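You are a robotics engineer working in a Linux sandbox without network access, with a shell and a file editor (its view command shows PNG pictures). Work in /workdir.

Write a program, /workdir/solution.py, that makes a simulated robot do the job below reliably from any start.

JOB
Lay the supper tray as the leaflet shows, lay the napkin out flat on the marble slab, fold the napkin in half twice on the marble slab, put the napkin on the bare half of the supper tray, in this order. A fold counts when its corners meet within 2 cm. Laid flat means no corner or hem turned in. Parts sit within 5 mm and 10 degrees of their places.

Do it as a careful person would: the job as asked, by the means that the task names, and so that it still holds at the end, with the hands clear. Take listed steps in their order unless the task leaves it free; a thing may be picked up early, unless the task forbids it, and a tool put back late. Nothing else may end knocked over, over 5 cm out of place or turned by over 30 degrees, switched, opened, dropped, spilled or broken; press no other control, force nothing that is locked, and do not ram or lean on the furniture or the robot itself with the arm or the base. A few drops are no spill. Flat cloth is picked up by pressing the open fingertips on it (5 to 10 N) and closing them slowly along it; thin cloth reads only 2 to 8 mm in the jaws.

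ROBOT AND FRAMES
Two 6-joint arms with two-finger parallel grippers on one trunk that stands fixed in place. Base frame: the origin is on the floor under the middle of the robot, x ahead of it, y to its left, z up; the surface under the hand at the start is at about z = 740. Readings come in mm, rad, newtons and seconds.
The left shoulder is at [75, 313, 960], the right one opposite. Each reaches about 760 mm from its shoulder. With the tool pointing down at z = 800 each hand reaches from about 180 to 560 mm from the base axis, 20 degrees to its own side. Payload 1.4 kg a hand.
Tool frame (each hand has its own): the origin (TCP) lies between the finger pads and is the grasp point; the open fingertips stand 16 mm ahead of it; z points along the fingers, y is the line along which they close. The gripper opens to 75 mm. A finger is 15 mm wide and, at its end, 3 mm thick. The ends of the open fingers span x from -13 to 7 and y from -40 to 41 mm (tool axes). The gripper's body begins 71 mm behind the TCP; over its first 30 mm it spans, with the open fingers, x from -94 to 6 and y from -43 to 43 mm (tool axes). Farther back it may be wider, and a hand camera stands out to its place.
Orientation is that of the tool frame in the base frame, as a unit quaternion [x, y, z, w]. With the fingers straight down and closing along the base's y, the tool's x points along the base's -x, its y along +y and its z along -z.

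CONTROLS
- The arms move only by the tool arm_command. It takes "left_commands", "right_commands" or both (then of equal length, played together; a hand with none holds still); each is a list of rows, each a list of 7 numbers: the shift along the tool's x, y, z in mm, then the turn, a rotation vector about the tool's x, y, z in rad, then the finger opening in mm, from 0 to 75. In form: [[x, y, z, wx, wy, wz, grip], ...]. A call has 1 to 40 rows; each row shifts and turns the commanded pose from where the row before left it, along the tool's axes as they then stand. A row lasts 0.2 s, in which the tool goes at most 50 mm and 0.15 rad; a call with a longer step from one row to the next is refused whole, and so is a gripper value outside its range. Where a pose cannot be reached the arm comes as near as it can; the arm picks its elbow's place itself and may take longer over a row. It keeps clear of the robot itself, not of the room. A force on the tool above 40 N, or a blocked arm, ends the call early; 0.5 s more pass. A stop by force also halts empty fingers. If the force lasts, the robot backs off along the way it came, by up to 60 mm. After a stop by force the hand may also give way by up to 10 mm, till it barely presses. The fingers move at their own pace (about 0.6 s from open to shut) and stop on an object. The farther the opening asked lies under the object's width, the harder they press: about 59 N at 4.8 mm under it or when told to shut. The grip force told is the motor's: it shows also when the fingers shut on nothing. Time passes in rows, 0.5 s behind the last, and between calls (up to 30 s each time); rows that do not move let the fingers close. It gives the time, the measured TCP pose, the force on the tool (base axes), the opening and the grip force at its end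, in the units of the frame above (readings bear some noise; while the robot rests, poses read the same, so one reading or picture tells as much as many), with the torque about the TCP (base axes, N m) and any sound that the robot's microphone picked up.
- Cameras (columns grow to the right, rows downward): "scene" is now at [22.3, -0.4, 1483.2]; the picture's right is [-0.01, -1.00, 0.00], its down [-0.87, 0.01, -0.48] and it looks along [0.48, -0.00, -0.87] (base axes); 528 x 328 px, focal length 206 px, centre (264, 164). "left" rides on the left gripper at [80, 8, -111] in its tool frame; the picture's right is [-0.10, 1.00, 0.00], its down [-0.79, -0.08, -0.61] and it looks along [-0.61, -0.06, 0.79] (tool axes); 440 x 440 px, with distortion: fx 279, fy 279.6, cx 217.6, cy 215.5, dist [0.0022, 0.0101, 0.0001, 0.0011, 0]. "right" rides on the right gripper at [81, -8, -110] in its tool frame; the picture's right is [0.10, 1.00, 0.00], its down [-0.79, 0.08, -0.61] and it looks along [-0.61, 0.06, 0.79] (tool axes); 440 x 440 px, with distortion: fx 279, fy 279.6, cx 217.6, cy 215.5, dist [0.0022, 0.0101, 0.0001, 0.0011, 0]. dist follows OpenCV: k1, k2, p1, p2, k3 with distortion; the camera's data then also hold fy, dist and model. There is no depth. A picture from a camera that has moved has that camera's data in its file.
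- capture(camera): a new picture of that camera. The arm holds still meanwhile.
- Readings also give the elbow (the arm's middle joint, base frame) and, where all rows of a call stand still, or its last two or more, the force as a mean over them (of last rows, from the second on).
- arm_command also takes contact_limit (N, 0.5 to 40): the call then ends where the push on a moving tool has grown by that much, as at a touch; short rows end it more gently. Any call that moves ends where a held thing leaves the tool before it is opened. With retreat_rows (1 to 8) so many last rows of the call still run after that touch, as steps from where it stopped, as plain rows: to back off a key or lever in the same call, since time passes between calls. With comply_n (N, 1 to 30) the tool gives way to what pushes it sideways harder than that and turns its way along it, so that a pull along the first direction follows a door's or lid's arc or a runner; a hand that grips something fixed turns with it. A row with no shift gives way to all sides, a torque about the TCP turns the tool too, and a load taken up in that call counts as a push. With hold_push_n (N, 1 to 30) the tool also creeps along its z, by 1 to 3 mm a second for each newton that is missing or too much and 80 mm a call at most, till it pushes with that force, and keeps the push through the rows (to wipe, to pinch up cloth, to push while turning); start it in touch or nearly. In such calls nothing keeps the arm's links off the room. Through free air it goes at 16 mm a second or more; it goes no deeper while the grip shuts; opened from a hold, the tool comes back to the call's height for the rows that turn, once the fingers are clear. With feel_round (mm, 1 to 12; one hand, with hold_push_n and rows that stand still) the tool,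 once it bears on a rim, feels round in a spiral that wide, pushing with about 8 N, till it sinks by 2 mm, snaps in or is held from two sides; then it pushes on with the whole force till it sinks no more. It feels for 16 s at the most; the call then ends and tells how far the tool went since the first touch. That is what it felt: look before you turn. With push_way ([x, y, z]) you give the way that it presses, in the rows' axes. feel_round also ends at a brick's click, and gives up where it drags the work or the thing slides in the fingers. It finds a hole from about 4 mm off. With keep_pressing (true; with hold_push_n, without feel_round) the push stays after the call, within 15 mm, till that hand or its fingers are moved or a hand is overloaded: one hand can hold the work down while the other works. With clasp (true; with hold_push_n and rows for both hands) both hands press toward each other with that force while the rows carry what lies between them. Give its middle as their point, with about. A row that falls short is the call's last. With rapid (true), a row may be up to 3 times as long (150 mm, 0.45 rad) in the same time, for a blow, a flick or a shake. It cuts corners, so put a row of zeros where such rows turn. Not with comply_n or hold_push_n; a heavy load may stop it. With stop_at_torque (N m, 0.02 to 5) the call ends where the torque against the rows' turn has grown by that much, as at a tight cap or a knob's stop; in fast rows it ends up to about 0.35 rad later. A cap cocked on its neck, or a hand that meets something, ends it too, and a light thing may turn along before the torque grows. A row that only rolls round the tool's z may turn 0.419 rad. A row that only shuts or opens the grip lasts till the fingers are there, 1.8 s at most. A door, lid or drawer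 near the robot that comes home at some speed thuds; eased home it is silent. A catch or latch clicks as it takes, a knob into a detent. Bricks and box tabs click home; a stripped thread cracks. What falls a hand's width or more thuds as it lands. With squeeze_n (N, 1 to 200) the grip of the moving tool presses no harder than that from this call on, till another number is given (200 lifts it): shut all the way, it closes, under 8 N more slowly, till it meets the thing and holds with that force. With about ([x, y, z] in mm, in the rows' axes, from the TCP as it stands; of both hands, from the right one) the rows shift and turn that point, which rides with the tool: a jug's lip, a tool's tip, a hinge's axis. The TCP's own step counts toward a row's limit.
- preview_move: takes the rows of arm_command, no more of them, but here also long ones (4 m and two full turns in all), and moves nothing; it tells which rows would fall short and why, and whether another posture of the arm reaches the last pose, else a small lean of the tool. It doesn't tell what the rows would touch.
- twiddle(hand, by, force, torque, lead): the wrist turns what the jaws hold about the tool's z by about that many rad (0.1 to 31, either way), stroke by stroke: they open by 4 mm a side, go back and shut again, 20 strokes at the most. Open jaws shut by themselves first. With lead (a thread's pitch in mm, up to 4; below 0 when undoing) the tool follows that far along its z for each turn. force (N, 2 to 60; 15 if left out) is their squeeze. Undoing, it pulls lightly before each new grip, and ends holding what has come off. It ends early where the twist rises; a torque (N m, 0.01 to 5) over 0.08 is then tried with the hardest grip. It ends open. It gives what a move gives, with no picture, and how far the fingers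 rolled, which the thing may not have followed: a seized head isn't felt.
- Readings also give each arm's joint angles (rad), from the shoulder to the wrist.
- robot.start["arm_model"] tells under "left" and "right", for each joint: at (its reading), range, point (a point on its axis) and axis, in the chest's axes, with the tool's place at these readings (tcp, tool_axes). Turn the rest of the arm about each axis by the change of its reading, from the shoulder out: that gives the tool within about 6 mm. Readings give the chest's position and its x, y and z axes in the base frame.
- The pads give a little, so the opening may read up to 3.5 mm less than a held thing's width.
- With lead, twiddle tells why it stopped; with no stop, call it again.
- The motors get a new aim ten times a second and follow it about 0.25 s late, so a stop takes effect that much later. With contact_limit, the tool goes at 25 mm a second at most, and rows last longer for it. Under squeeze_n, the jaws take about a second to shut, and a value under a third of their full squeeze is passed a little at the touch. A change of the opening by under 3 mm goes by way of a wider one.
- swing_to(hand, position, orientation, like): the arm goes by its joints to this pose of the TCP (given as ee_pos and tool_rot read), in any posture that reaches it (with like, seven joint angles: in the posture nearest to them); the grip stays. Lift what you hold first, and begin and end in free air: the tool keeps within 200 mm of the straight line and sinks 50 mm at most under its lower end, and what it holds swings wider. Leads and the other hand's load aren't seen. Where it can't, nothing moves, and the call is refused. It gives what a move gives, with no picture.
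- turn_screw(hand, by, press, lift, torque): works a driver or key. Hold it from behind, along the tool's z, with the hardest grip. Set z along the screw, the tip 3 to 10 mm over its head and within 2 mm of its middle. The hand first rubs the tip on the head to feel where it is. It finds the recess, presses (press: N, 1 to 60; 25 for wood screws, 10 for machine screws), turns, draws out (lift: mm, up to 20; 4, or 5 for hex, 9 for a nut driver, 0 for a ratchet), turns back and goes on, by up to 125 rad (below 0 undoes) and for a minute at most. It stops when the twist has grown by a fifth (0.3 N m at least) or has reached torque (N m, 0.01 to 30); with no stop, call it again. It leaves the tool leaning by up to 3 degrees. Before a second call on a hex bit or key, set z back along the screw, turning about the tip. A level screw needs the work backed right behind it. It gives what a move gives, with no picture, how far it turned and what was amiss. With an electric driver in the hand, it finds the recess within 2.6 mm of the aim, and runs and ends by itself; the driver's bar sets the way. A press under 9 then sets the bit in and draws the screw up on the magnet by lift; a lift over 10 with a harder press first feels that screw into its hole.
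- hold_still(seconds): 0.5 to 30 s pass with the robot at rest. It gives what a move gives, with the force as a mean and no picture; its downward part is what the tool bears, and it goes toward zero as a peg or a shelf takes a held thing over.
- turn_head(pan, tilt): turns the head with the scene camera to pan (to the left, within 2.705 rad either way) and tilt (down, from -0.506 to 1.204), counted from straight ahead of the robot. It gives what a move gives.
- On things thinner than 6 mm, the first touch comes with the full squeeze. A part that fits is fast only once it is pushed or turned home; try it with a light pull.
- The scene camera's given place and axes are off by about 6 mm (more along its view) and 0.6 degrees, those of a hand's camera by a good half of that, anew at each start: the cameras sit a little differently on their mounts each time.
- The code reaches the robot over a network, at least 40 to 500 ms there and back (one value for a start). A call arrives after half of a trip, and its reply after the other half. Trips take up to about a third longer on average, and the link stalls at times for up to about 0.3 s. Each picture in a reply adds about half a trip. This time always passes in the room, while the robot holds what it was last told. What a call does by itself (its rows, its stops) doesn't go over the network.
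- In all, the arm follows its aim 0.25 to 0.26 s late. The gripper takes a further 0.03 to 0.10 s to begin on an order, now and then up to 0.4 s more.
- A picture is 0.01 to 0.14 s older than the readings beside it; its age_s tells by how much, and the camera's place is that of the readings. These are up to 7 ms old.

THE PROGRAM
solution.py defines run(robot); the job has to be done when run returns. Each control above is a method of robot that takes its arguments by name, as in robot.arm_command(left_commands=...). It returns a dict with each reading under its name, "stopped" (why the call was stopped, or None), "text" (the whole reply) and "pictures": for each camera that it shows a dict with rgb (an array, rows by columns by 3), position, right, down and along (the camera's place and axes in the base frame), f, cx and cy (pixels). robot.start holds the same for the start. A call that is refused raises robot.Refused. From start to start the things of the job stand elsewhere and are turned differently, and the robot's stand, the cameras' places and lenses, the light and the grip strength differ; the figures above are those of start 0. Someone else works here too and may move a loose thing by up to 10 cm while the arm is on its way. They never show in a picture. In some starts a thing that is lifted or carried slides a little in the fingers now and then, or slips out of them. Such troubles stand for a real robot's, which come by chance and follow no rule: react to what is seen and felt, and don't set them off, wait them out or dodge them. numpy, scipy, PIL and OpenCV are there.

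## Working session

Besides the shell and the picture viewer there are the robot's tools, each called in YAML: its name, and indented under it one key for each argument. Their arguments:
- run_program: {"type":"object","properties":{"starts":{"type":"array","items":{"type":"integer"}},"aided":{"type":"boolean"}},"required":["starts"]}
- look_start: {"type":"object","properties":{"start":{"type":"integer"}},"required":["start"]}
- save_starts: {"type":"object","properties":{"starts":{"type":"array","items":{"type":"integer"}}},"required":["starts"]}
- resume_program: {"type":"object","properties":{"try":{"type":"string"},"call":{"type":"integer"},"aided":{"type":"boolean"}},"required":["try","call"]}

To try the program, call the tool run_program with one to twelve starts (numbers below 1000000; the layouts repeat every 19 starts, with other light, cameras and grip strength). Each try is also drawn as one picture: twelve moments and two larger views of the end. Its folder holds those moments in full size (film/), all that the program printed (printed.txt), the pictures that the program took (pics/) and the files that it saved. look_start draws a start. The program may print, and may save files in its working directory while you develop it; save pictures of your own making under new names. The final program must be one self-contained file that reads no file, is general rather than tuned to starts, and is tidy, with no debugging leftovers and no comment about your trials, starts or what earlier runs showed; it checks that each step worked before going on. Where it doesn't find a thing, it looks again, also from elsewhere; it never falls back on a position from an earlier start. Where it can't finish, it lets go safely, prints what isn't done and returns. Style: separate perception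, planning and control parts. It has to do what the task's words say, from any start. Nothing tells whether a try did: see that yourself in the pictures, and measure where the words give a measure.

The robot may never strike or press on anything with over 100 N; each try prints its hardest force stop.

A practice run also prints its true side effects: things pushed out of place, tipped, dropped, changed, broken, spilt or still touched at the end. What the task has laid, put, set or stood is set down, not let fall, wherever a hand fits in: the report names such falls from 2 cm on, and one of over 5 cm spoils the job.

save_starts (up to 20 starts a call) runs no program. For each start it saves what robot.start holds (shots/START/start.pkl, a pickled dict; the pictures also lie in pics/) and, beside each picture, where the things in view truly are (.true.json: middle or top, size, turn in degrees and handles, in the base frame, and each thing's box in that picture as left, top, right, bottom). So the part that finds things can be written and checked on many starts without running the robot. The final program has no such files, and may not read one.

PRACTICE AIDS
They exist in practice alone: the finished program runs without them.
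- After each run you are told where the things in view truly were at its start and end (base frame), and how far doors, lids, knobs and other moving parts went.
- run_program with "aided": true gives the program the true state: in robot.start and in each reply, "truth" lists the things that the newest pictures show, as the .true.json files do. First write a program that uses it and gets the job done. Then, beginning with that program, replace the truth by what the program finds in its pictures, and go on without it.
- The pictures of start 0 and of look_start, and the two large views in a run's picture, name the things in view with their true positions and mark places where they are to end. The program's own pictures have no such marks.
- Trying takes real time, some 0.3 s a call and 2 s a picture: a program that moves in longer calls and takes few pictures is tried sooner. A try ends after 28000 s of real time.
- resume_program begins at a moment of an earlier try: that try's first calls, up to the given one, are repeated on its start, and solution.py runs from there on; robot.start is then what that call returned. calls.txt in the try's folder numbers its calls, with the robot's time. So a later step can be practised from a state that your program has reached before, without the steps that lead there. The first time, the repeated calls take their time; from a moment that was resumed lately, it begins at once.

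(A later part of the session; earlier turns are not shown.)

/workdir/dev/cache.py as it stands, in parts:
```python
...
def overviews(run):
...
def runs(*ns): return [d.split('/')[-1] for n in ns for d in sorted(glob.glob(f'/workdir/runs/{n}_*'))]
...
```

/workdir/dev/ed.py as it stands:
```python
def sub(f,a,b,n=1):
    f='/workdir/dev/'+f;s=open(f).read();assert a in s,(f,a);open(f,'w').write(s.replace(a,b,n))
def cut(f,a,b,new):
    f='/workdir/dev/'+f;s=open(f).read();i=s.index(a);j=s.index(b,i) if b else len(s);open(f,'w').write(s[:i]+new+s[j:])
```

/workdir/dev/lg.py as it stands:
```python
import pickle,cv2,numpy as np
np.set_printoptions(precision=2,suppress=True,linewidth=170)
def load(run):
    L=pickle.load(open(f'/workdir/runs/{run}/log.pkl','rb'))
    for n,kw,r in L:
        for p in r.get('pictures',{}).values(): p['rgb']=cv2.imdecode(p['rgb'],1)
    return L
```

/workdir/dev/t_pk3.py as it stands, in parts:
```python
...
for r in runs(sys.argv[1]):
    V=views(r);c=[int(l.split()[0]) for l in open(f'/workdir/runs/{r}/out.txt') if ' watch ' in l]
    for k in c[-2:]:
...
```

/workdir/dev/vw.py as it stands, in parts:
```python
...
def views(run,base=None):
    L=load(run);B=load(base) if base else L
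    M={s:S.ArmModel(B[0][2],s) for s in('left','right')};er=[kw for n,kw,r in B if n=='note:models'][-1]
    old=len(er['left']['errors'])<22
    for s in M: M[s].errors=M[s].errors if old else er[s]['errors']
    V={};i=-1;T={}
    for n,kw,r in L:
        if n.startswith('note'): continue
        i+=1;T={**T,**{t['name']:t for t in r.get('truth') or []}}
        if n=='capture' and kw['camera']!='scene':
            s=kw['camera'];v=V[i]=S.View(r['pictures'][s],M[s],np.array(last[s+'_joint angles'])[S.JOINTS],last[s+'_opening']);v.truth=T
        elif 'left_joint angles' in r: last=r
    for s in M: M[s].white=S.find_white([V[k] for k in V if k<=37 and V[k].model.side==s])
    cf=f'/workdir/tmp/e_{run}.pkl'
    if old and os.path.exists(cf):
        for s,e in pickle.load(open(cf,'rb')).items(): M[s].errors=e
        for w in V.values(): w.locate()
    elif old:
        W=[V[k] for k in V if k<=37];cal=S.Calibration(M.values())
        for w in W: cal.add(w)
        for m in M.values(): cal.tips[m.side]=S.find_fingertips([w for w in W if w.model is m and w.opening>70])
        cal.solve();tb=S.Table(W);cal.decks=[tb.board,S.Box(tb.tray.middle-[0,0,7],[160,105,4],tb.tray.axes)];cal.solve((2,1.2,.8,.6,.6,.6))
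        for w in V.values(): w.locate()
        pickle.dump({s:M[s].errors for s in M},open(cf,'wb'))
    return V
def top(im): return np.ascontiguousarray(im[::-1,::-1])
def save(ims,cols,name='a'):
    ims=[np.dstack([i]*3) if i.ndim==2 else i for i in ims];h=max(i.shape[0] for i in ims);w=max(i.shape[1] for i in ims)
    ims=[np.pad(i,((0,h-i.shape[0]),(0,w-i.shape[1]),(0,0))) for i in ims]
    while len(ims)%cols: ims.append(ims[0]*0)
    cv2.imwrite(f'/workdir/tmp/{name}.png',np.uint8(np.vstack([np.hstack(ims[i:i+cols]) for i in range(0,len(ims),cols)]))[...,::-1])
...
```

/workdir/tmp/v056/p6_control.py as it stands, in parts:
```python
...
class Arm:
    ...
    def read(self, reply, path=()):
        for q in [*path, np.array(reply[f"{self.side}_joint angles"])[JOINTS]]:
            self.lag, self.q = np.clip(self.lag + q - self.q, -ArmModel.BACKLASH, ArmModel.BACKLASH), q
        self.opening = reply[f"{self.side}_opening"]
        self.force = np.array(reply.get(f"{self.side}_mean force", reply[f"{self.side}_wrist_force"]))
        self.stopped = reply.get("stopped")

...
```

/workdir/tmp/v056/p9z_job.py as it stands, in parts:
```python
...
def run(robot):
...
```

run_program:
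  starts: [817,818,819,820,821,822,823,824,825,826]

```text
start 817: the program ran to its end; ended at 947 s after 451 calls; force stops 0; side effects: none; picture: runs/058_start817/film.png
truly, at the start (base frame, mm): pudding cup middle [442.0, 354.0, 767.0], turned -177.0 degrees; cream bottle middle [333.0, 588.0, 780.0], turned 135.0 degrees; cinnamon shaker middle [347.0, 428.0, 779.0], turned 28.0 degrees; pudding spoon middle [240.0, 473.0, 765.0], turned -90.0 degrees; napkin middle [332.0, 163.0, 758.0], its own corners [[353.0, 241.0, 741.0], [363.0, 116.0, 741.0], [297.0, 61.0, 741.0], [220.0, 209.0, 741.0]], 32% lying open; marble slab top [365.0, 180.0, 740.0], turned -90.0 degrees; bare half of the supper tray top [286.0, -150.0, 748.0], turned -90.0 degrees; supper tray middle [350.0, -150.0, 752.0], turned -90.0 degrees; serving board middle [335.0, 470.0, 750.0], turned -90.0 degrees
truly, at the end (base frame, mm): pudding cup middle [473.0, -85.0, 775.0], turned 130.0 degrees; cream bottle middle [476.0, -158.0, 788.0], turned 22.0 degrees; cinnamon shaker middle [477.0, -223.0, 777.0], turned -138.0 degrees; pudding spoon middle [415.0, -141.0, 762.0], turned -90.0 degrees; napkin middle [289.0, -148.0, 752.0], its own corners [[342.0, -70.0, 749.0], [339.0, -66.0, 749.0], [361.0, -73.0, 749.0], [348.0, -71.0, 760.0]], 26% lying open; marble slab top [365.0, 180.0, 740.0], turned -90.0 degrees; bare half of the supper tray top [286.0, -150.0, 748.0], turned -90.0 degrees; serving board middle [335.0, 470.0, 750.0], turned -90.0 degrees; daisy pitcher middle [425.0, -548.0, 800.0], turned -90.0 degrees; coaster middle [275.0, -545.0, 743.0], turned -90.0 degrees; left lid clip middle [385.0, -660.0, 833.0], turned to 70.0 degrees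 (shut 0.0, open 70.0); supper tray middle [350.0, -150.0, 752.0], turned -90.0 degrees; little crock middle [385.0, -770.0, 811.0], turned -90.0 degrees; little slow cooker middle [357.0, -770.0, 788.0], turned -90.0 degrees
truly, parts that move: left lid clip turns from 0 (shut) to 70 (open) degrees: 70 at the start, 70 to 70 on the way, 70 at the end; little cooker dial turns from 0 (shut) to 180 (open) degrees: 0 at the start, 0 to 0 on the way, 0 at the end
real time 1398 cpu 98 MB 502

start 818: the program ran to its end; ended at 1079 s after 471 calls; force stops 0; side effects: none; picture: runs/058_start818/film.png
truly, at the start (base frame, mm): pudding cup middle [477.0, 576.0, 773.0], turned 139.0 degrees; cream bottle middle [296.0, 362.0, 780.0], turned 69.0 degrees; cinnamon shaker middle [365.0, 348.0, 769.0], turned -90.0 degrees; napkin middle [382.0, 163.0, 758.0], its own corners [[403.0, 241.0, 741.0], [413.0, 116.0, 741.0], [347.0, 61.0, 741.0], [270.0, 209.0, 741.0]], 32% lying open; marble slab top [415.0, 180.0, 740.0], turned -90.0 degrees; bare half of the supper tray top [336.0, -150.0, 748.0], turned -90.0 degrees; supper tray middle [400.0, -150.0, 752.0], turned -90.0 degrees; serving board middle [395.0, 483.0, 750.0], turned -93.0 degrees
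truly, at the end (base frame, mm): pudding cup middle [521.0, -85.0, 775.0], turned 19.0 degrees; cream bottle middle [527.0, -158.0, 788.0], turned -46.0 degrees; cinnamon shaker middle [527.0, -223.0, 777.0], turned 125.0 degrees; pudding spoon middle [465.0, -140.0, 762.0], turned -91.0 degrees; napkin middle [335.0, -147.0, 753.0], its own corners [[406.0, -90.0, 752.0], [394.0, -111.0, 750.0], [339.0, -65.0, 751.0], [406.0, -79.0, 749.0]], 25% lying open; bare half of the supper tray top [336.0, -150.0, 748.0], turned -90.0 degrees; serving board middle [395.0, 483.0, 750.0], turned -93.0 degrees; coaster middle [325.0, -545.0, 743.0], turned -90.0 degrees; daisy pitcher middle [475.0, -548.0, 800.0], turned -90.0 degrees; left lid clip middle [435.0, -660.0, 833.0], turned to 70.0 degrees (shut 0.0, open 70.0); supper tray middle [400.0, -150.0, 752.0], turned -90.0 degrees; little crock middle [435.0, -770.0, 811.0], turned -90.0 degrees; little cooker dial middle [333.0, -770.0, 777.0], turned to 0.0 degrees (shut 0.0, open 180.0); little slow cooker middle [407.0, -770.0, 788.0], turned -90.0 degrees
truly, parts that move: left lid clip turns from 0 (shut) to 70 (open) degrees: 70 at the start, 70 to 70 on the way, 70 at the end; little cooker dial turns from 0 (shut) to 180 (open) degrees: 0 at the start, 0 to 0 on the way, 0 at the end
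real time 1495 cpu 95 MB 501

start 819: the program ran to its end; ended at 1160 s after 522 calls; force stops 0; side effects: none; picture: runs/058_start819/film.png
truly, at the start (base frame, mm): pudding cup middle [500.0, 589.0, 767.0], turned 71.0 degrees; cream bottle middle [296.0, 707.0, 790.0], turned -2.0 degrees; cinnamon shaker middle [398.0, 712.0, 769.0], turned -132.0 degrees; pudding spoon middle [220.0, 666.0, 765.0], turned -108.0 degrees; napkin middle [332.0, 313.0, 758.0], its own corners [[353.0, 391.0, 741.0], [363.0, 266.0, 741.0], [297.0, 211.0, 741.0], [220.0, 359.0, 741.0]], 32% lying open; bare half of the supper tray top [286.0, 0.0, 748.0], turned -90.0 degrees; supper tray middle [350.0, 0.0, 752.0], turned -90.0 degrees; serving board middle [309.0, 633.0, 750.0], turned -108.0 degrees
truly, at the end (base frame, mm): pudding cup middle [473.0, 66.0, 775.0], turned 72.0 degrees; cream bottle middle [478.0, -9.0, 788.0], turned -95.0 degrees; cinnamon shaker middle [476.0, -73.0, 777.0], turned 35.0 degrees; pudding spoon middle [414.0, 8.0, 762.0], turned -90.0 degrees; napkin middle [266.0, 19.0, 752.0], its own corners [[314.0, 101.0, 751.0], [236.0, 82.0, 754.0], [269.0, 94.0, 755.0], [327.0, 89.0, 749.0]], 24% lying open; marble slab top [365.0, 330.0, 740.0], turned -90.0 degrees; bare half of the supper tray top [286.0, 0.0, 748.0], turned -90.0 degrees; left lid clip middle [385.0, -510.0, 833.0], turned to 70.0 degrees (shut 0.0, open 70.0); daisy pitcher middle [425.0, -398.0, 800.0], turned -90.0 degrees; coaster middle [275.0, -395.0, 743.0], turned -90.0 degrees; serving board middle [309.0, 633.0, 750.0], turned -108.0 degrees; little crock middle [385.0, -620.0, 811.0], turned -90.0 degrees; little cooker dial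 middle [283.0, -620.0, 777.0], turned to 0.0 degrees (shut 0.0, open 180.0); little slow cooker middle [357.0, -620.0, 788.0], turned -90.0 degrees
truly, parts that move: left lid clip turns from 0 (shut) to 70 (open) degrees: 70 at the start, 70 to 70 on the way, 70 at the end; little cooker dial turns from 0 (shut) to 180 (open) degrees: 0 at the start, 0 to 0 on the way, 0 at the end; right lid clip turns from 0 (shut) to 70 (open) degrees: 70 at the start, 70 to 70 on the way, 70 at the end
real time 1687 cpu 120 MB 507

start 820: the program ran to its end; ended at 1184 s after 560 calls; force stops 0; side effects: none; picture: runs/058_start820/film.png
truly, at the start (base frame, mm): pudding cup middle [571.0, 608.0, 767.0], turned 56.0 degrees; cream bottle middle [408.0, 746.0, 759.0], turned -171.0 degrees; cinnamon shaker middle [336.0, 726.0, 755.0], turned 12.0 degrees; pudding spoon middle [304.0, 595.0, 765.0], turned -79.0 degrees; napkin middle [382.0, 313.0, 758.0], its own corners [[403.0, 391.0, 741.0], [413.0, 266.0, 741.0], [346.0, 211.0, 741.0], [269.0, 359.0, 741.0]], 32% lying open; marble slab top [415.0, 330.0, 740.0], turned -90.0 degrees; bare half of the supper tray top [336.0, 0.0, 748.0], turned -90.0 degrees; supper tray middle [400.0, 0.0, 752.0], turned -90.0 degrees; serving board middle [398.0, 609.0, 750.0], turned -79.0 degrees; coaster middle [325.0, -395.0, 743.0], turned -90.0 degrees
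truly, at the end (base frame, mm): pudding cup middle [523.0, 66.0, 775.0], turned -4.0 degrees; cream bottle middle [528.0, -8.0, 788.0], turned 49.0 degrees; cinnamon shaker middle [527.0, -72.0, 777.0], turned 102.0 degrees; pudding spoon middle [465.0, 10.0, 762.0], turned -89.0 degrees; napkin middle [342.0, -3.0, 751.0], its own corners [[409.0, 64.0, 749.0], [418.0, 57.0, 760.0], [417.0, 57.0, 759.0], [405.0, 65.0, 757.0]], 26% lying open; left lid clip middle [435.0, -509.0, 833.0], turned to 70.0 degrees (shut 0.0, open 70.0); coaster middle [325.0, -395.0, 743.0], turned -90.0 degrees; daisy pitcher middle [475.0, -398.0, 800.0], turned -90.0 degrees; serving board middle [398.0, 609.0, 750.0], turned -79.0 degrees; little cooker dial middle [333.0, -620.0, 777.0], turned to 0.0 degrees (shut 0.0, open 180.0); little crock middle [435.0, -620.0, 811.0], turned -90.0 degrees; little slow cooker middle [407.0, -620.0, 788.0], turned -90.0 degrees; right lid clip middle [435.0, -730.0, 833.0], turned to 70.0 degrees (shut 0.0, open 70.0)
truly, parts that move: little cooker dial turns from 0 (shut) to 180 (open) degrees: 0 at the start, 0 to 0 on the way, 0 at the end; left lid clip turns from 0 (shut) to 70 (open) degrees: 70 at the start, 70 to 70 on the way, 70 at the end; right lid clip turns from 0 (shut) to 70 (open) degrees: 70 at the start, 70 to 70 on the way, 70 at the end
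real time 1524 cpu 119 MB 504

start 821: the program ran to its end; ended at 1308 s after 534 calls; force stops 0; side effects: none; picture: runs/058_start821/film.png
truly, at the start (base frame, mm): pudding cup middle [322.0, 435.0, 767.0], turned 55.0 degrees; cream bottle middle [317.0, 672.0, 790.0], turned 147.0 degrees; cinnamon shaker middle [393.0, 674.0, 779.0], turned -1.0 degrees; pudding spoon middle [250.0, 596.0, 765.0], turned -82.0 degrees; napkin middle [332.0, 263.0, 758.0], its own corners [[353.0, 341.0, 741.0], [363.0, 216.0, 741.0], [296.0, 161.0, 741.0], [219.0, 309.0, 741.0]], 32% lying open; marble slab top [365.0, 280.0, 740.0], turned -90.0 degrees; bare half of the supper tray top [286.0, -50.0, 748.0], turned -90.0 degrees; supper tray middle [350.0, -50.0, 752.0], turned -90.0 degrees; serving board middle [345.0, 605.0, 750.0], turned -82.0 degrees
truly, at the end (base frame, mm): pudding cup middle [473.0, 16.0, 775.0], turned 3.0 degrees; cream bottle middle [477.0, -58.0, 788.0], turned 59.0 degrees; cinnamon shaker middle [478.0, -123.0, 777.0], turned 166.0 degrees; pudding spoon middle [414.0, -42.0, 762.0], turned -90.0 degrees; napkin middle [302.0, -60.0, 753.0], its own corners [[378.0, -4.0, 749.0], [373.0, 7.0, 749.0], [368.0, 13.0, 753.0], [368.0, 10.0, 756.0]], 25% lying open; marble slab top [365.0, 280.0, 740.0], turned -90.0 degrees; bare half of the supper tray top [286.0, -50.0, 748.0], turned -90.0 degrees; daisy pitcher middle [425.0, -448.0, 800.0], turned -90.0 degrees; left lid clip middle [385.0, -560.0, 833.0], turned to 70.0 degrees (shut 0.0, open 70.0); coaster middle [275.0, -445.0, 743.0], turned -90.0 degrees; serving board middle [345.0, 605.0, 750.0], turned -82.0 degrees; little crock middle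 [385.0, -670.0, 811.0], turned -90.0 degrees; little cooker dial middle [283.0, -670.0, 777.0], turned to 0.0 degrees (shut 0.0, open 180.0); little slow cooker middle [357.0, -670.0, 788.0], turned -90.0 degrees; supper tray middle [350.0, -50.0, 752.0], turned -90.0 degrees
truly, parts that move: left lid clip turns from 0 (shut) to 70 (open) degrees: 70 at the start, 70 to 70 on the way, 70 at the end; little cooker dial turns from 0 (shut) to 180 (open) degrees: 0 at the start, 0 to 0 on the way, 0 at the end; right lid clip turns from 0 (shut) to 70 (open) degrees: 70 at the start, 70 to 70 on the way, 70 at the end
real time 1815 cpu 121 MB 502

start 822: the program ran to its end; ended at 1060 s after 428 calls; force stops 0; side effects: none; picture: runs/058_start822/film.png
truly, at the start (base frame, mm): pudding cup middle [429.0, 424.0, 767.0], turned 161.0 degrees; cream bottle middle [320.0, 586.0, 790.0], turned 132.0 degrees; cinnamon shaker middle [353.0, 385.0, 769.0], turned -53.0 degrees; pudding spoon middle [239.0, 574.0, 765.0], turned -100.0 degrees; napkin middle [332.0, 213.0, 758.0], its own corners [[353.0, 291.0, 741.0], [363.0, 166.0, 741.0], [297.0, 111.0, 741.0], [220.0, 259.0, 741.0]], 32% lying open; marble slab top [365.0, 230.0, 740.0], turned -90.0 degrees; bare half of the supper tray top [286.0, -100.0, 748.0], turned -90.0 degrees; supper tray middle [350.0, -100.0, 752.0], turned -90.0 degrees; serving board middle [332.0, 554.0, 750.0], turned -100.0 degrees
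truly, at the end (base frame, mm): pudding cup middle [473.0, -34.0, 775.0], turned 108.0 degrees; cream bottle middle [476.0, -107.0, 788.0], turned 42.0 degrees; cinnamon shaker middle [478.0, -173.0, 777.0], turned 120.0 degrees; pudding spoon middle [415.0, -92.0, 762.0], turned -90.0 degrees; napkin middle [276.0, -97.0, 752.0], its own corners [[327.0, -20.0, 749.0], [316.0, -16.0, 749.0], [319.0, -1.0, 751.0], [324.0, -11.0, 749.0]], 26% lying open; marble slab top [365.0, 230.0, 740.0], turned -90.0 degrees; daisy pitcher middle [425.0, -498.0, 800.0], turned -90.0 degrees; serving board middle [332.0, 554.0, 750.0], turned -100.0 degrees; coaster middle [275.0, -495.0, 743.0], turned -90.0 degrees; left lid clip middle [385.0, -610.0, 833.0], turned to 70.0 degrees (shut 0.0, open 70.0); little crock middle [385.0, -720.0, 811.0], turned -90.0 degrees; supper tray middle [350.0, -100.0, 752.0], turned -90.0 degrees; little slow cooker middle [357.0, -720.0, 788.0], turned -90.0 degrees
truly, parts that move: left lid clip turns from 0 (shut) to 70 (open) degrees: 70 at the start, 70 to 70 on the way, 70 at the end; little cooker dial turns from 0 (shut) to 180 (open) degrees: 0 at the start, 0 to 0 on the way, 0 at the end
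real time 1491 cpu 97 MB 489

start 823: the program ran to its end; ended at 972 s after 425 calls; force stops 0; side effects: none; picture: runs/058_start823/film.png
truly, at the start (base frame, mm): pudding cup middle [339.0, 390.0, 767.0], turned -132.0 degrees; cream bottle middle [415.0, 464.0, 790.0], turned -134.0 degrees; cinnamon shaker middle [332.0, 616.0, 769.0], turned -71.0 degrees; pudding spoon middle [245.0, 539.0, 765.0], turned -106.0 degrees; napkin middle [332.0, 213.0, 758.0], its own corners [[353.0, 291.0, 741.0], [363.0, 166.0, 741.0], [297.0, 111.0, 741.0], [219.0, 259.0, 741.0]], 32% lying open; marble slab top [365.0, 230.0, 740.0], turned -90.0 degrees; bare half of the supper tray top [286.0, -100.0, 748.0], turned -90.0 degrees; supper tray middle [350.0, -100.0, 752.0], turned -90.0 degrees; serving board middle [335.0, 510.0, 750.0], turned -106.0 degrees
truly, at the end (base frame, mm): pudding cup middle [472.0, -34.0, 775.0], turned 169.0 degrees; cream bottle middle [477.0, -107.0, 788.0], turned 152.0 degrees; cinnamon shaker middle [477.0, -172.0, 777.0], turned 84.0 degrees; pudding spoon middle [415.0, -91.0, 762.0], turned -91.0 degrees; napkin middle [291.0, -103.0, 752.0], its own corners [[356.0, -38.0, 749.0], [356.0, -34.0, 750.0], [355.0, -26.0, 750.0], [349.0, -30.0, 756.0]], 24% lying open; marble slab top [365.0, 230.0, 740.0], turned -90.0 degrees; bare half of the supper tray top [286.0, -100.0, 748.0], turned -90.0 degrees; daisy pitcher middle [425.0, -498.0, 800.0], turned -90.0 degrees; serving board middle [335.0, 510.0, 750.0], turned -106.0 degrees; coaster middle [275.0, -495.0, 743.0], turned -90.0 degrees; left lid clip middle [385.0, -610.0, 833.0], turned to 70.0 degrees (shut 0.0, open 70.0); little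 crock middle [385.0, -720.0, 811.0], turned -90.0 degrees; little slow cooker middle [357.0, -720.0, 788.0], turned -90.0 degrees; supper tray middle [350.0, -100.0, 752.0], turned -90.0 degrees
truly, parts that move: left lid clip turns from 0 (shut) to 70 (open) degrees: 70 at the start, 70 to 70 on the way, 70 at the end; little cooker dial turns from 0 (shut) to 180 (open) degrees: 0 at the start, 0 to 0 on the way, 0 at the end
real time 1381 cpu 101 MB 503

start 824: the program ran to its end; ended at 995 s after 414 calls; force stops 0; side effects: none; picture: runs/058_start824/film.png
truly, at the start (base frame, mm): pudding cup middle [439.0, 498.0, 777.0], turned -133.0 degrees; cream bottle middle [298.0, 679.0, 780.0], turned -99.0 degrees; cinnamon shaker middle [463.0, 596.0, 779.0], turned 175.0 degrees; pudding spoon middle [234.0, 567.0, 765.0], turned -92.0 degrees; napkin middle [332.0, 263.0, 758.0], its own corners [[353.0, 341.0, 741.0], [363.0, 216.0, 741.0], [296.0, 161.0, 741.0], [219.0, 309.0, 741.0]], 32% lying open; marble slab top [365.0, 280.0, 740.0], turned -90.0 degrees; bare half of the supper tray top [286.0, -50.0, 748.0], turned -90.0 degrees; supper tray middle [350.0, -50.0, 752.0], turned -90.0 degrees; serving board middle [328.0, 559.0, 750.0], turned -92.0 degrees
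truly, at the end (base frame, mm): pudding cup middle [472.0, 15.0, 775.0], turned 172.0 degrees; cream bottle middle [476.0, -57.0, 788.0], turned 167.0 degrees; pudding spoon middle [415.0, -41.0, 762.0], turned -90.0 degrees; napkin middle [298.0, -63.0, 752.0], its own corners [[372.0, -3.0, 749.0], [365.0, 1.0, 749.0], [384.0, -6.0, 752.0], [376.0, -7.0, 756.0]], 26% lying open; marble slab top [365.0, 280.0, 740.0], turned -90.0 degrees; bare half of the supper tray top [286.0, -50.0, 748.0], turned -90.0 degrees; daisy pitcher middle [425.0, -448.0, 800.0], turned -90.0 degrees; left lid clip middle [385.0, -560.0, 833.0], turned to 70.0 degrees (shut 0.0, open 70.0); coaster middle [275.0, -445.0, 743.0], turned -90.0 degrees; serving board middle [328.0, 559.0, 750.0], turned -92.0 degrees; little crock middle [385.0, -670.0, 811.0], turned -90.0 degrees; little cooker dial middle [283.0, -670.0, 777.0], turned to 0.0 degrees (shut 0.0, open 180.0); little slow cooker middle [357.0, -670.0, 788.0], turned -90.0 degrees; supper tray middle [350.0, -50.0, 752.0], turned -90.0 degrees
truly, parts that move: left lid clip turns from 0 (shut) to 70 (open) degrees: 70 at the start, 70 to 70 on the way, 70 at the end; little cooker dial turns from 0 (shut) to 180 (open) degrees: 0 at the start, 0 to 0 on the way, 0 at the end
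real time 1319 cpu 83 MB 494

start 825: the program ran to its end; ended at 1109 s after 495 calls; force stops 0; side effects: none; picture: runs/058_start825/film.png
truly, at the start (base frame, mm): pudding cup middle [359.0, 544.0, 767.0], turned 29.0 degrees; cream bottle middle [171.0, 486.0, 780.0], turned -167.0 degrees; cinnamon shaker middle [448.0, 400.0, 779.0], turned -92.0 degrees; pudding spoon middle [258.0, 385.0, 765.0], turned -85.0 degrees; napkin middle [332.0, 113.0, 758.0], its own corners [[353.0, 191.0, 741.0], [363.0, 66.0, 741.0], [297.0, 11.0, 741.0], [220.0, 159.0, 741.0]], 32% lying open; marble slab top [365.0, 130.0, 740.0], turned -90.0 degrees; bare half of the supper tray top [286.0, -200.0, 748.0], turned -90.0 degrees; supper tray middle [350.0, -200.0, 752.0], turned -90.0 degrees; serving board middle [352.0, 391.0, 750.0], turned -85.0 degrees
truly, at the end (base frame, mm): pudding cup middle [473.0, -135.0, 775.0], turned -54.0 degrees; cream bottle middle [476.0, -208.0, 788.0], turned -153.0 degrees; cinnamon shaker middle [476.0, -273.0, 777.0], turned 104.0 degrees; pudding spoon middle [413.0, -191.0, 762.0], turned -89.0 degrees; napkin middle [288.0, -217.0, 753.0], its own corners [[365.0, -166.0, 749.0], [291.0, -145.0, 753.0], [373.0, -184.0, 749.0], [370.0, -171.0, 750.0]], 24% lying open; marble slab top [365.0, 130.0, 740.0], turned -90.0 degrees; bare half of the supper tray top [286.0, -200.0, 748.0], turned -90.0 degrees; serving board middle [352.0, 391.0, 750.0], turned -85.0 degrees; daisy pitcher middle [425.0, -598.0, 800.0], turned -90.0 degrees; coaster middle [275.0, -595.0, 743.0], turned -90.0 degrees; supper tray middle [350.0, -200.0, 752.0], turned -90.0 degrees; left lid clip middle [385.0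, -710.0, 833.0], turned to 70.0 degrees (shut 0.0, open 70.0)
truly, parts that move: left lid clip turns from 0 (shut) to 70 (open) degrees: 70 at the start, 70 to 70 on the way, 70 at the end
real time 1550 cpu 121 MB 494

start 826: the program ran to its end; ended at 1045 s after 448 calls; force stops 0; side effects: none; picture: runs/058_start826/film.png
truly, at the start (base frame, mm): pudding cup middle [438.0, 676.0, 767.0], turned 165.0 degrees; cream bottle middle [680.0, 415.0, 759.0], turned 176.0 degrees; cinnamon shaker middle [485.0, 430.0, 755.0], turned -3.0 degrees; pudding spoon middle [347.0, 563.0, 765.0], turned -91.0 degrees; napkin middle [432.0, 263.0, 758.0], its own corners [[453.0, 341.0, 741.0], [463.0, 216.0, 741.0], [396.0, 161.0, 741.0], [319.0, 309.0, 741.0]], 32% lying open; marble slab top [465.0, 280.0, 740.0], turned -90.0 degrees; bare half of the supper tray top [386.0, -50.0, 748.0], turned -90.0 degrees; supper tray middle [450.0, -50.0, 752.0], turned -90.0 degrees; serving board middle [442.0, 558.0, 750.0], turned -91.0 degrees
truly, at the end (base frame, mm): pudding cup middle [573.0, 16.0, 775.0], turned 90.0 degrees; cream bottle middle [578.0, -57.0, 788.0], turned -167.0 degrees; cinnamon shaker middle [577.0, -122.0, 777.0], turned 140.0 degrees; napkin middle [396.0, -59.0, 752.0], its own corners [[465.0, 3.0, 749.0], [460.0, 14.0, 749.0], [465.0, 16.0, 751.0], [458.0, 18.0, 753.0]], 25% lying open; marble slab top [465.0, 280.0, 740.0], turned -90.0 degrees; coaster middle [375.0, -445.0, 743.0], turned -90.0 degrees; left lid clip middle [485.0, -559.0, 833.0], turned to 70.0 degrees (shut 0.0, open 70.0); daisy pitcher middle [525.0, -448.0, 800.0], turned -90.0 degrees; serving board middle [442.0, 558.0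, 750.0], turned -91.0 degrees; little cooker dial middle [383.0, -670.0, 777.0], turned to 0.0 degrees (shut 0.0, open 180.0); little crock middle [485.0, -670.0, 811.0], turned -90.0 degrees; little slow cooker middle [457.0, -670.0, 788.0], turned -90.0 degrees; supper tray middle [450.0, -50.0, 752.0], turned -90.0 degrees; right lid clip middle [485.0, -780.0, 833.0], turned to 70.0 degrees (shut 0.0, open 70.0)
truly, parts that move: left lid clip turns from 0 (shut) to 70 (open) degrees: 70 at the start, 70 to 70 on the way, 70 at the end; little cooker dial turns from 0 (shut) to 180 (open) degrees: 0 at the start, 0 to 0 on the way, 0 at the end; right lid clip turns from 0 (shut) to 70 (open) degrees: 70 at the start, 70 to 70 on the way, 70 at the end
real time 1430 cpu 100 MB 518
```

```bash
cd /workdir; cat > dev/u.py <<'E'
# unaided run digest
import sys,glob,re
for d in sorted(glob.glob(f'/workdir/runs/{sys.argv[1]}_*')):
    o=d[23:]+':';ov=[]
    for l in open(d+'/out.txt'):
        w=l.split();k=w[1] if len(w)>1 else ''
        m=[[float(x) for x in g.replace(',',' ').split()] for g in re.findall(r'\[([-0-9. ,na]+)\]',l)]
        if k=='LOOK': o+=' '+w[2][1:];last=l
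        if k=='STEP': o+=' '+w[2][:4]
        if k=='TROUBLE': o+=' !'+l.split('TROUBLE')[1].strip()[4:26]
        if k=='pinch': o+=' p'+'/'.join(re.findall(r'\((.*?),',l))
        if k=='over': ov.append(f'{m[0][0]:.0f}~{m[1][0]:.0f},{m[0][1]:.0f}~{m[1][1]:.0f}'+('?' if min(m[3])<25 else ''))
        if k=='blind': ov.append('blind')
        if k=='miss': o+=' ['+' '.join(x.split(',')[0] if len(ov)==2 else x for x in ov)+']';ov=[]
        if k=='STAGE': o+=' '+w[2].upper()+(re.sub(' +',' ',re.findall(r'\[.*?\]',last)[0]) if w[2] in('fold1','ironed') else '')+('\n    ' if w[2] in('flat','fold1') else '')
        if k in('even','SLIDE','AGAIN'): o+=' '+k+w[2]
    print(o)
E
python3 dev/u.py 058; sed -n '40,70p' dev/vw.py
```

```text
817: .31 draw p2.2 .44 spre !nd was stopped ['stopp .49 spre p2.0/1.7 .88 spre p1.7/1.7 .95 FLAT
     p1.7/1.7 [-1~-4 16~13] [2~1 22~16] [0~-4 21~20] .48 FOLD1[128 292 144 298]
     p2.2 [-16~-14,6~3] [1~-2,-8~-8] .26 FOLD2 .26 IRONED[147 143 158 149] .26 p2.5 .26 TRAY
818: .31 draw p3.5 .44 spre p1.8/1.4 .85 spre p1.8/2.1 .94 iron .96 FLAT
     SLIDE[20.1 .95 p1.8/1.8 [7~9 28~23] [1~2 21~20] [-0~1 17~16] .47 FOLD1[126 296 145 295]
     .47 FOLD1[128 303 146 285]
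     p3.1 [-30~-20,3~6] [12~1,-10~-8] .25 FOLD2 .25 IRONED[146 142 146 157] .25 p2.1 .26 TRAY
819: !nd was stopped [None,  !tray has been moved [N !spoon can't be set dow .3 draw p1.9 .42 spre p2.3/1.5 .86 spre p1.9/1.1 .97 iron .97 FLAT
     p1.5/1.9 [26~33 42~37] [17~24 37~30] .44 FOLD1[129 289 135 286]
     .45 FOLD1[132 292 128 289]
     p2.3 [-1~-6,-23~-14] [-1~-11,2~7] [5~1,-7~-1] .23 FOLD2 .23 IRONED[134 140 144 145] .23 p2.7 .24 TRAY
820: .31 draw p2.1 .41 spre p1.9/1.9 .76 spre p1.7/1.5 .86 spre p1.7/1.7 .01 FLAT
     !fingers closed on noth .98 p1.5/1.7 [28~19 7~1] [23~13 9~6] .5 FOLD1[140 297 149 292]
     p2.7 [blind] .26 FOLD2 .25 IRONED[145 143 152 146] .25 p2.5 .27 TRAY
821: .31 draw !nd was stopped ['stopp .32 draw p3.6 .43 spre p1.9/1.9 .9 spre p1.9/1.6 .97 iron .97 FLAT
     p1.4/1.8 [-7~-1 14~15] [-2~6 18~20] [-1~7 15~13] .5 FOLD1[145 295 138 298]
     p2.6 [8~3,-0~-1] [8~-1,-14~-12] [3~-1,-3~-3] .24 FOLD2 .24 IRONED[142 152 142 133] even17 .24 EVEN even21 .24 EVEN even17 .24 EVEN .23 p3.8 .23 TRAY
822: .31 draw p2.7 .41 spre p1.9/1.9 .92 spre p1.9/1.5 .98 iron .97 FLAT
     SLIDE[19.4 .98 p1.5/1.5 [-7~1 8~6] [-4~6 8~8] .5 FOLD1[142 293 145 294]
     p2.7 [-7~-9,-9~-5] [9~3,4~5] [-2~-4,-14~-10] .26 FOLD2 .27 IRONED[149 154 145 154] .27 p2.3 .26 TRAY
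823: .29 draw p2.4 .47 spre p1.9/1.6 .91 spre !fingers closed on noth .93 spre p1.9/1.6 .97 FLAT
     p1.6/1.9 [1~1 10~3] .49 FOLD1[140 295 140 297]
     p2.4 [10~4,-7~-4] [1~-2,-12~-9] [4~-1,-7~-4] .25 FOLD2 .25 IRONED[147 145 142 143] .25 p2.4 .24 TRAY
824: .3 draw p2.0 .43 spre p2.2/2.0 .87 spre p2.0/1.7 .97 iron .96 FLAT
     SLIDE[27. .95 p1.7/2.2 [-1~7 7~11] .48 FOLD1[136 285 147 293]
     p2.2 [-7~-10,6~4] [1~-2,-4~-2] .24 FOLD2 .25 IRONED[144 135 150 152] .25 p2.5 .23 TRAY
825: .29 draw p2.9 .45 spre p2.0/1.5 .82 spre !fingers closed on noth .85 spre p2.0/1.5 .96 FLAT
     SLIDE[22.4 .97 p8.5/2.0 !cloth is wedged betwee .96 SLIDE[26.4 .97 p1.8/1.8 [12~16 16~10] [12~17 30~20] [9~14 25~20] .45 FOLD1[129 293 137 292]
     .45 FOLD1[133 283 131 295]
     p2.4 [3~6,-6~-2] .22 FOLD2 .23 IRONED[128 147 142 139] .22 p3.1 .25 TRAY
826: .31 draw p3.1 AGAIN[42.5 .39 spre p1.7/2.0 .94 spre p1.7/1.7 .97 FLAT
     p1.7/1.7 [-3~4 12~6] .5 FOLD1[140 298 140 297]
     p2.2 [5~-2,-7~-5] .24 FOLD2 .25 IRONED[145 145 142 143] .25 p2.5 .24 TRAY
    """(call, views, middle, true corners) of each overview; cached"""
    L=load(run);V=views(run);i=-1;out=[]
    for n,kw,r in L:
        if not n.startswith('note'): i+=1
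        if n=='note:napkin':
            vs=[V[k] for k in sorted(V) if k<=i][-kw['count']:];out.append((i,vs,out[-1][2] if kw['slab'] is None else kw['slab'],np.array(vs[-1].truth['napkin']['own_corners']),vs[-1].truth['napkin']['lies_open']))
    return out
```

```bash
cd /workdir/dev; PYTHONPATH=. python3 - <<'E'
from ed import *
sub('vw.py',"    V={};i=-1;T={}\n","""    V={};i=-1;lay=int(run[9:])%19
    tr=[c for ls,c in(([0],(350,-150)),([1,11,16,17],(400,-150)),([2],(350,0)),([3],(400,0)),([4,7,14],(350,-50)),([5,6,10,12,13,15,18],(350,-100)),([8],(350,-200)),([9],(450,-50))) if lay in ls][0]
    T={'napkin':dict(own_corners=np.zeros((4,3)),lies_open=0),'supper tray':dict(centre=[*tr,752])}
""")
E
cat > uv.py <<'E'
# uv.py NNN stages hx hy zoom cols [starts]
from cache import *
n,st=sys.argv[1:3];hx,hy=map(int,sys.argv[3:5]);z=float(sys.argv[5]);ims=[]
for r in runs(n):
    if sys.argv[7:] and r[9:] not in sys.argv[7:]: continue
    A=overviews(r)
    for s in st.split(','):
        O=[o for o in A if o['stage']==s.split(':')[0]]
        for o in (O if s[-1]=='a' else O[int((s+':0').split(':')[1]):][:1]):
            im=cv2.imdecode(o['rgb'],1);im=cv2.resize(top(im[260-hx:260+hx,260-hy:260+hy]),None,fx=z,fy=z,interpolation=cv2.INTER_CUBIC)
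            cv2.putText(im,r[9:]+' '+o['stage'],(3,im.shape[0]-4),0,.5,(0,0,255));ims.append(im)
save(ims,int(sys.argv[6]))
E
cd ..; (python3 -c "
import sys;sys.path.insert(0,'dev')
from cache import *
for r in runs('058')[::2]: overviews(r)" & python3 -c "
import sys;sys.path.insert(0,'dev')
from cache import *
for r in runs('058')[1::2]: overviews(r)"; wait); python3 dev/uv.py 058 fold1:a 105 175 1.25 4; for s in 817 818 819 825 823 826; do echo $s; sed -n '/STAGE flat/,/STAGE fold1/p' runs/058_start$s/out.txt | grep "pinch\|watch\|miss\|landed" | cut -c1-100 | tr '\n' '|'; echo; done
```

```text
817
316 pinch [(1.7, 86, 0), (1.7, 90, 5)] [270 312  11 265  61  11]|331 miss [0. 7.] 0 [448 328  15 420  69  20]|343 miss [ 3. 13.] 0 [462 336  17 411  77  18]|355 miss [ 1. 12.] 0 [467 336  20 400  83  19]|365 landed [473 340  17 394  91  18] [[-22, 11, 90], [8, 17, 89]]|
818
324 pinch [(1.8, 89, -5), (1.8, 89, 5)] [265 313  11 261  67  14]|339 miss [ 8. 19.] 0 [439 332  18 429  75  25]|351 miss [ 2. 12.] 0 [436 334  18 409  77  18]|363 miss [1. 8.] 0 [437 334  18 405  78  22]|363 landed [437 334  18 405  78  22] [[-32, -6, 92], [8, 16, 91]]|
819
382 pinch [(1.5, 92, 0), (1.9, 91, 4)] [265 435  12 269 175   1]|397 miss [27. 33.] 0 [427 456  17 433 191  17]|409 miss [19. 27.] 0 [408 453  18 409 187  14]|409 landed [408 453  18 409 187  14] [[-42, -2, 93], [24, 41, 90]]|
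825
320 pinch [(8.5, -86, 5), (2.0, 93, 5)] [267 252  11 276   1  12]|320 landed [267 252  11] [-86] [ 2. -2. -0.]|326 landed [276   1  12] [93] [-1.  0. -0.]|354 pinch [(1.8, -85, 5), (1.8, 93, 10)] [267 251  11 279   4  13]|369 miss [13.  7.] 0 [440 279  16 422  23  19]|381 miss [13. 17.] 0 [447 288  17 412  35  20]|392 miss [10. 16.] 0 [445 293  19 396  38  18]|392 landed [445 293  19 396  38  18] [[-41, -2, -83], [0, 17, 95]]|
823
304 pinch [(1.6, 91, -5), (1.9, 90, 0)] [273 364  13 272 105  11]|319 miss [2. 1.] 0 [450 377  18 427 103  22]|319 landed [450 377  18 427 103  22] [[-42, -8, 92], [15, 15, 91]]|
826
342 pinch [(1.7, 93, 0), (1.7, 92, 5)] [294 377  13 303 121  13]|357 miss [-2.  3.] 0 [457 392  17 450 134  20]|357 landed [457 392  17 450 134  20] [[-23, 4, 94], [21, 31, 92]]|
```

View /workdir/tmp/a.png

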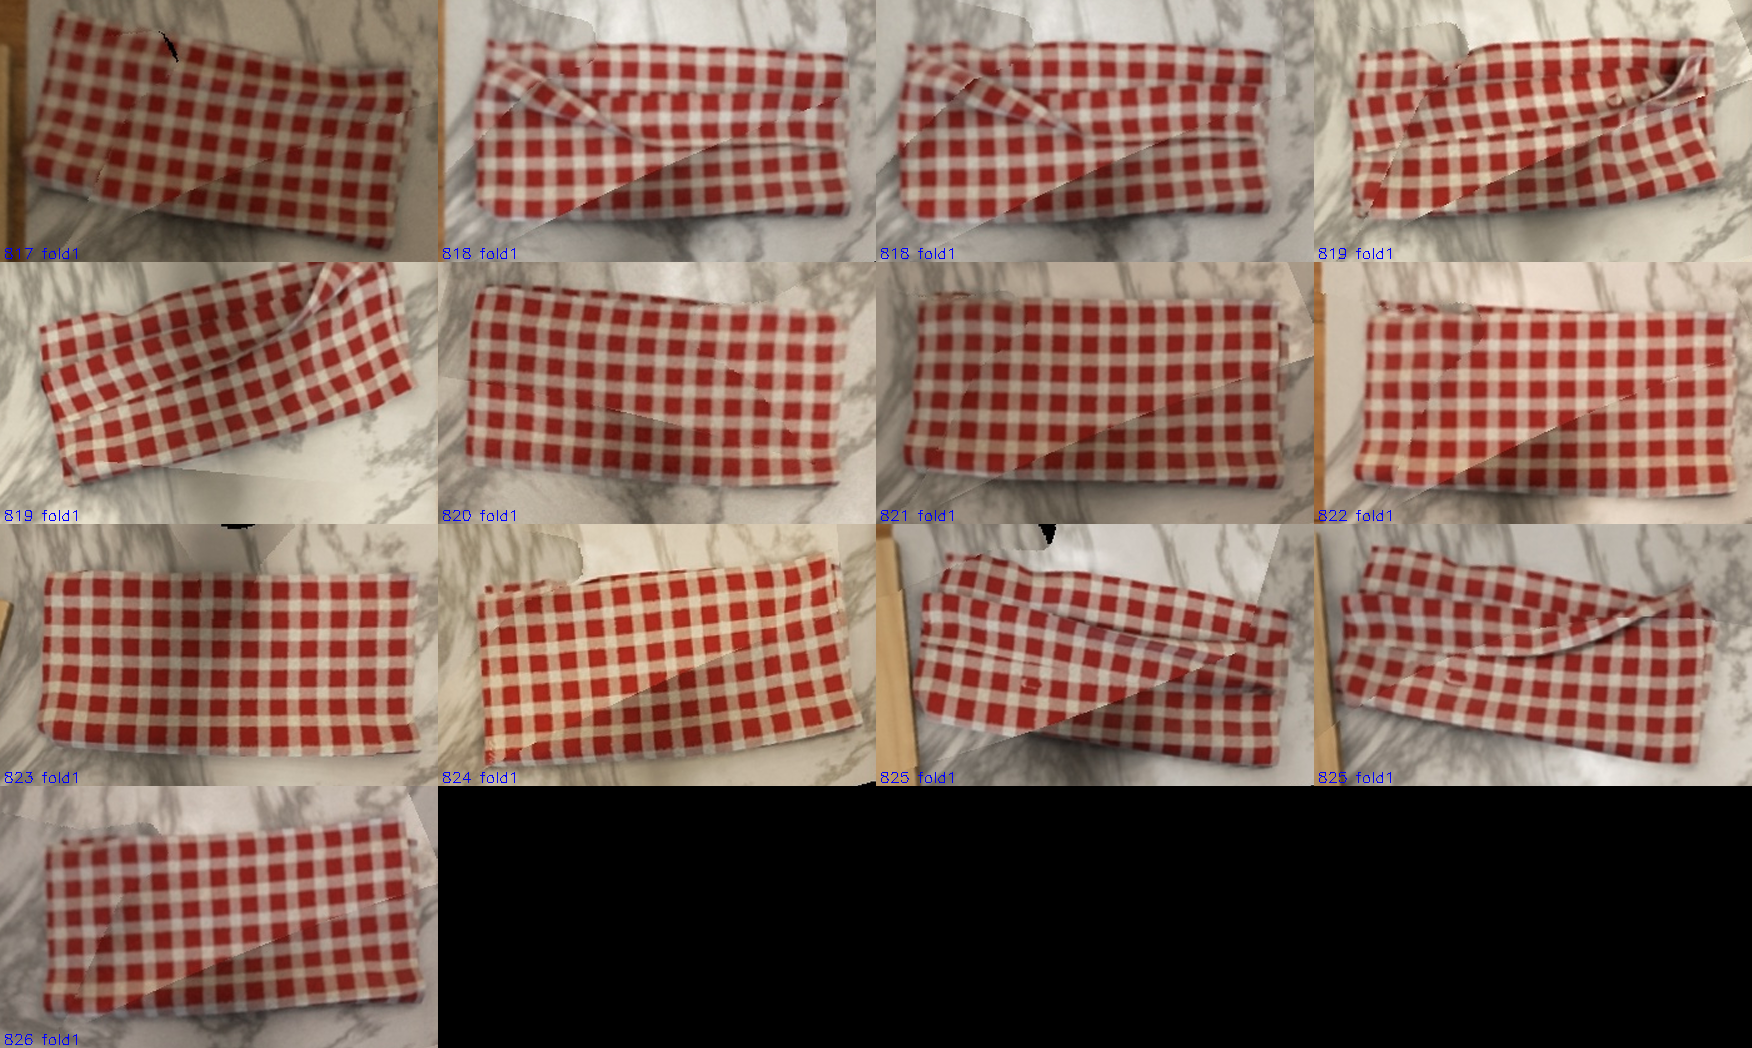

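```bash
cd /workdir; cat > dev/t_l1.py <<'E'
from cache import *
ims=[]
for s in sys.argv[2:]:
    r=f'{sys.argv[1]}_start{s}';V=views(r);L=open(f'/workdir/runs/{r}/out.txt').read().split('\n')
    a=[int(l.split()[0]) for l in L if ' miss ' in l][0];p=max(int(l.split()[0]) for l in L if ' pinch ' in l and int(l.split()[0])<a)
    K=[k for k in sorted(V) if k>p][:6]
    for k in K:
        im=cv2.resize(V[k].rgb,(290,290));cv2.putText(im,f'{s} {k}',(3,14),0,.5,(0,0,255));ims.append(im)
save(ims,6)
E
python3 dev/t_l1.py 058 818 819 825 823 822
```

```text
(no output)
```

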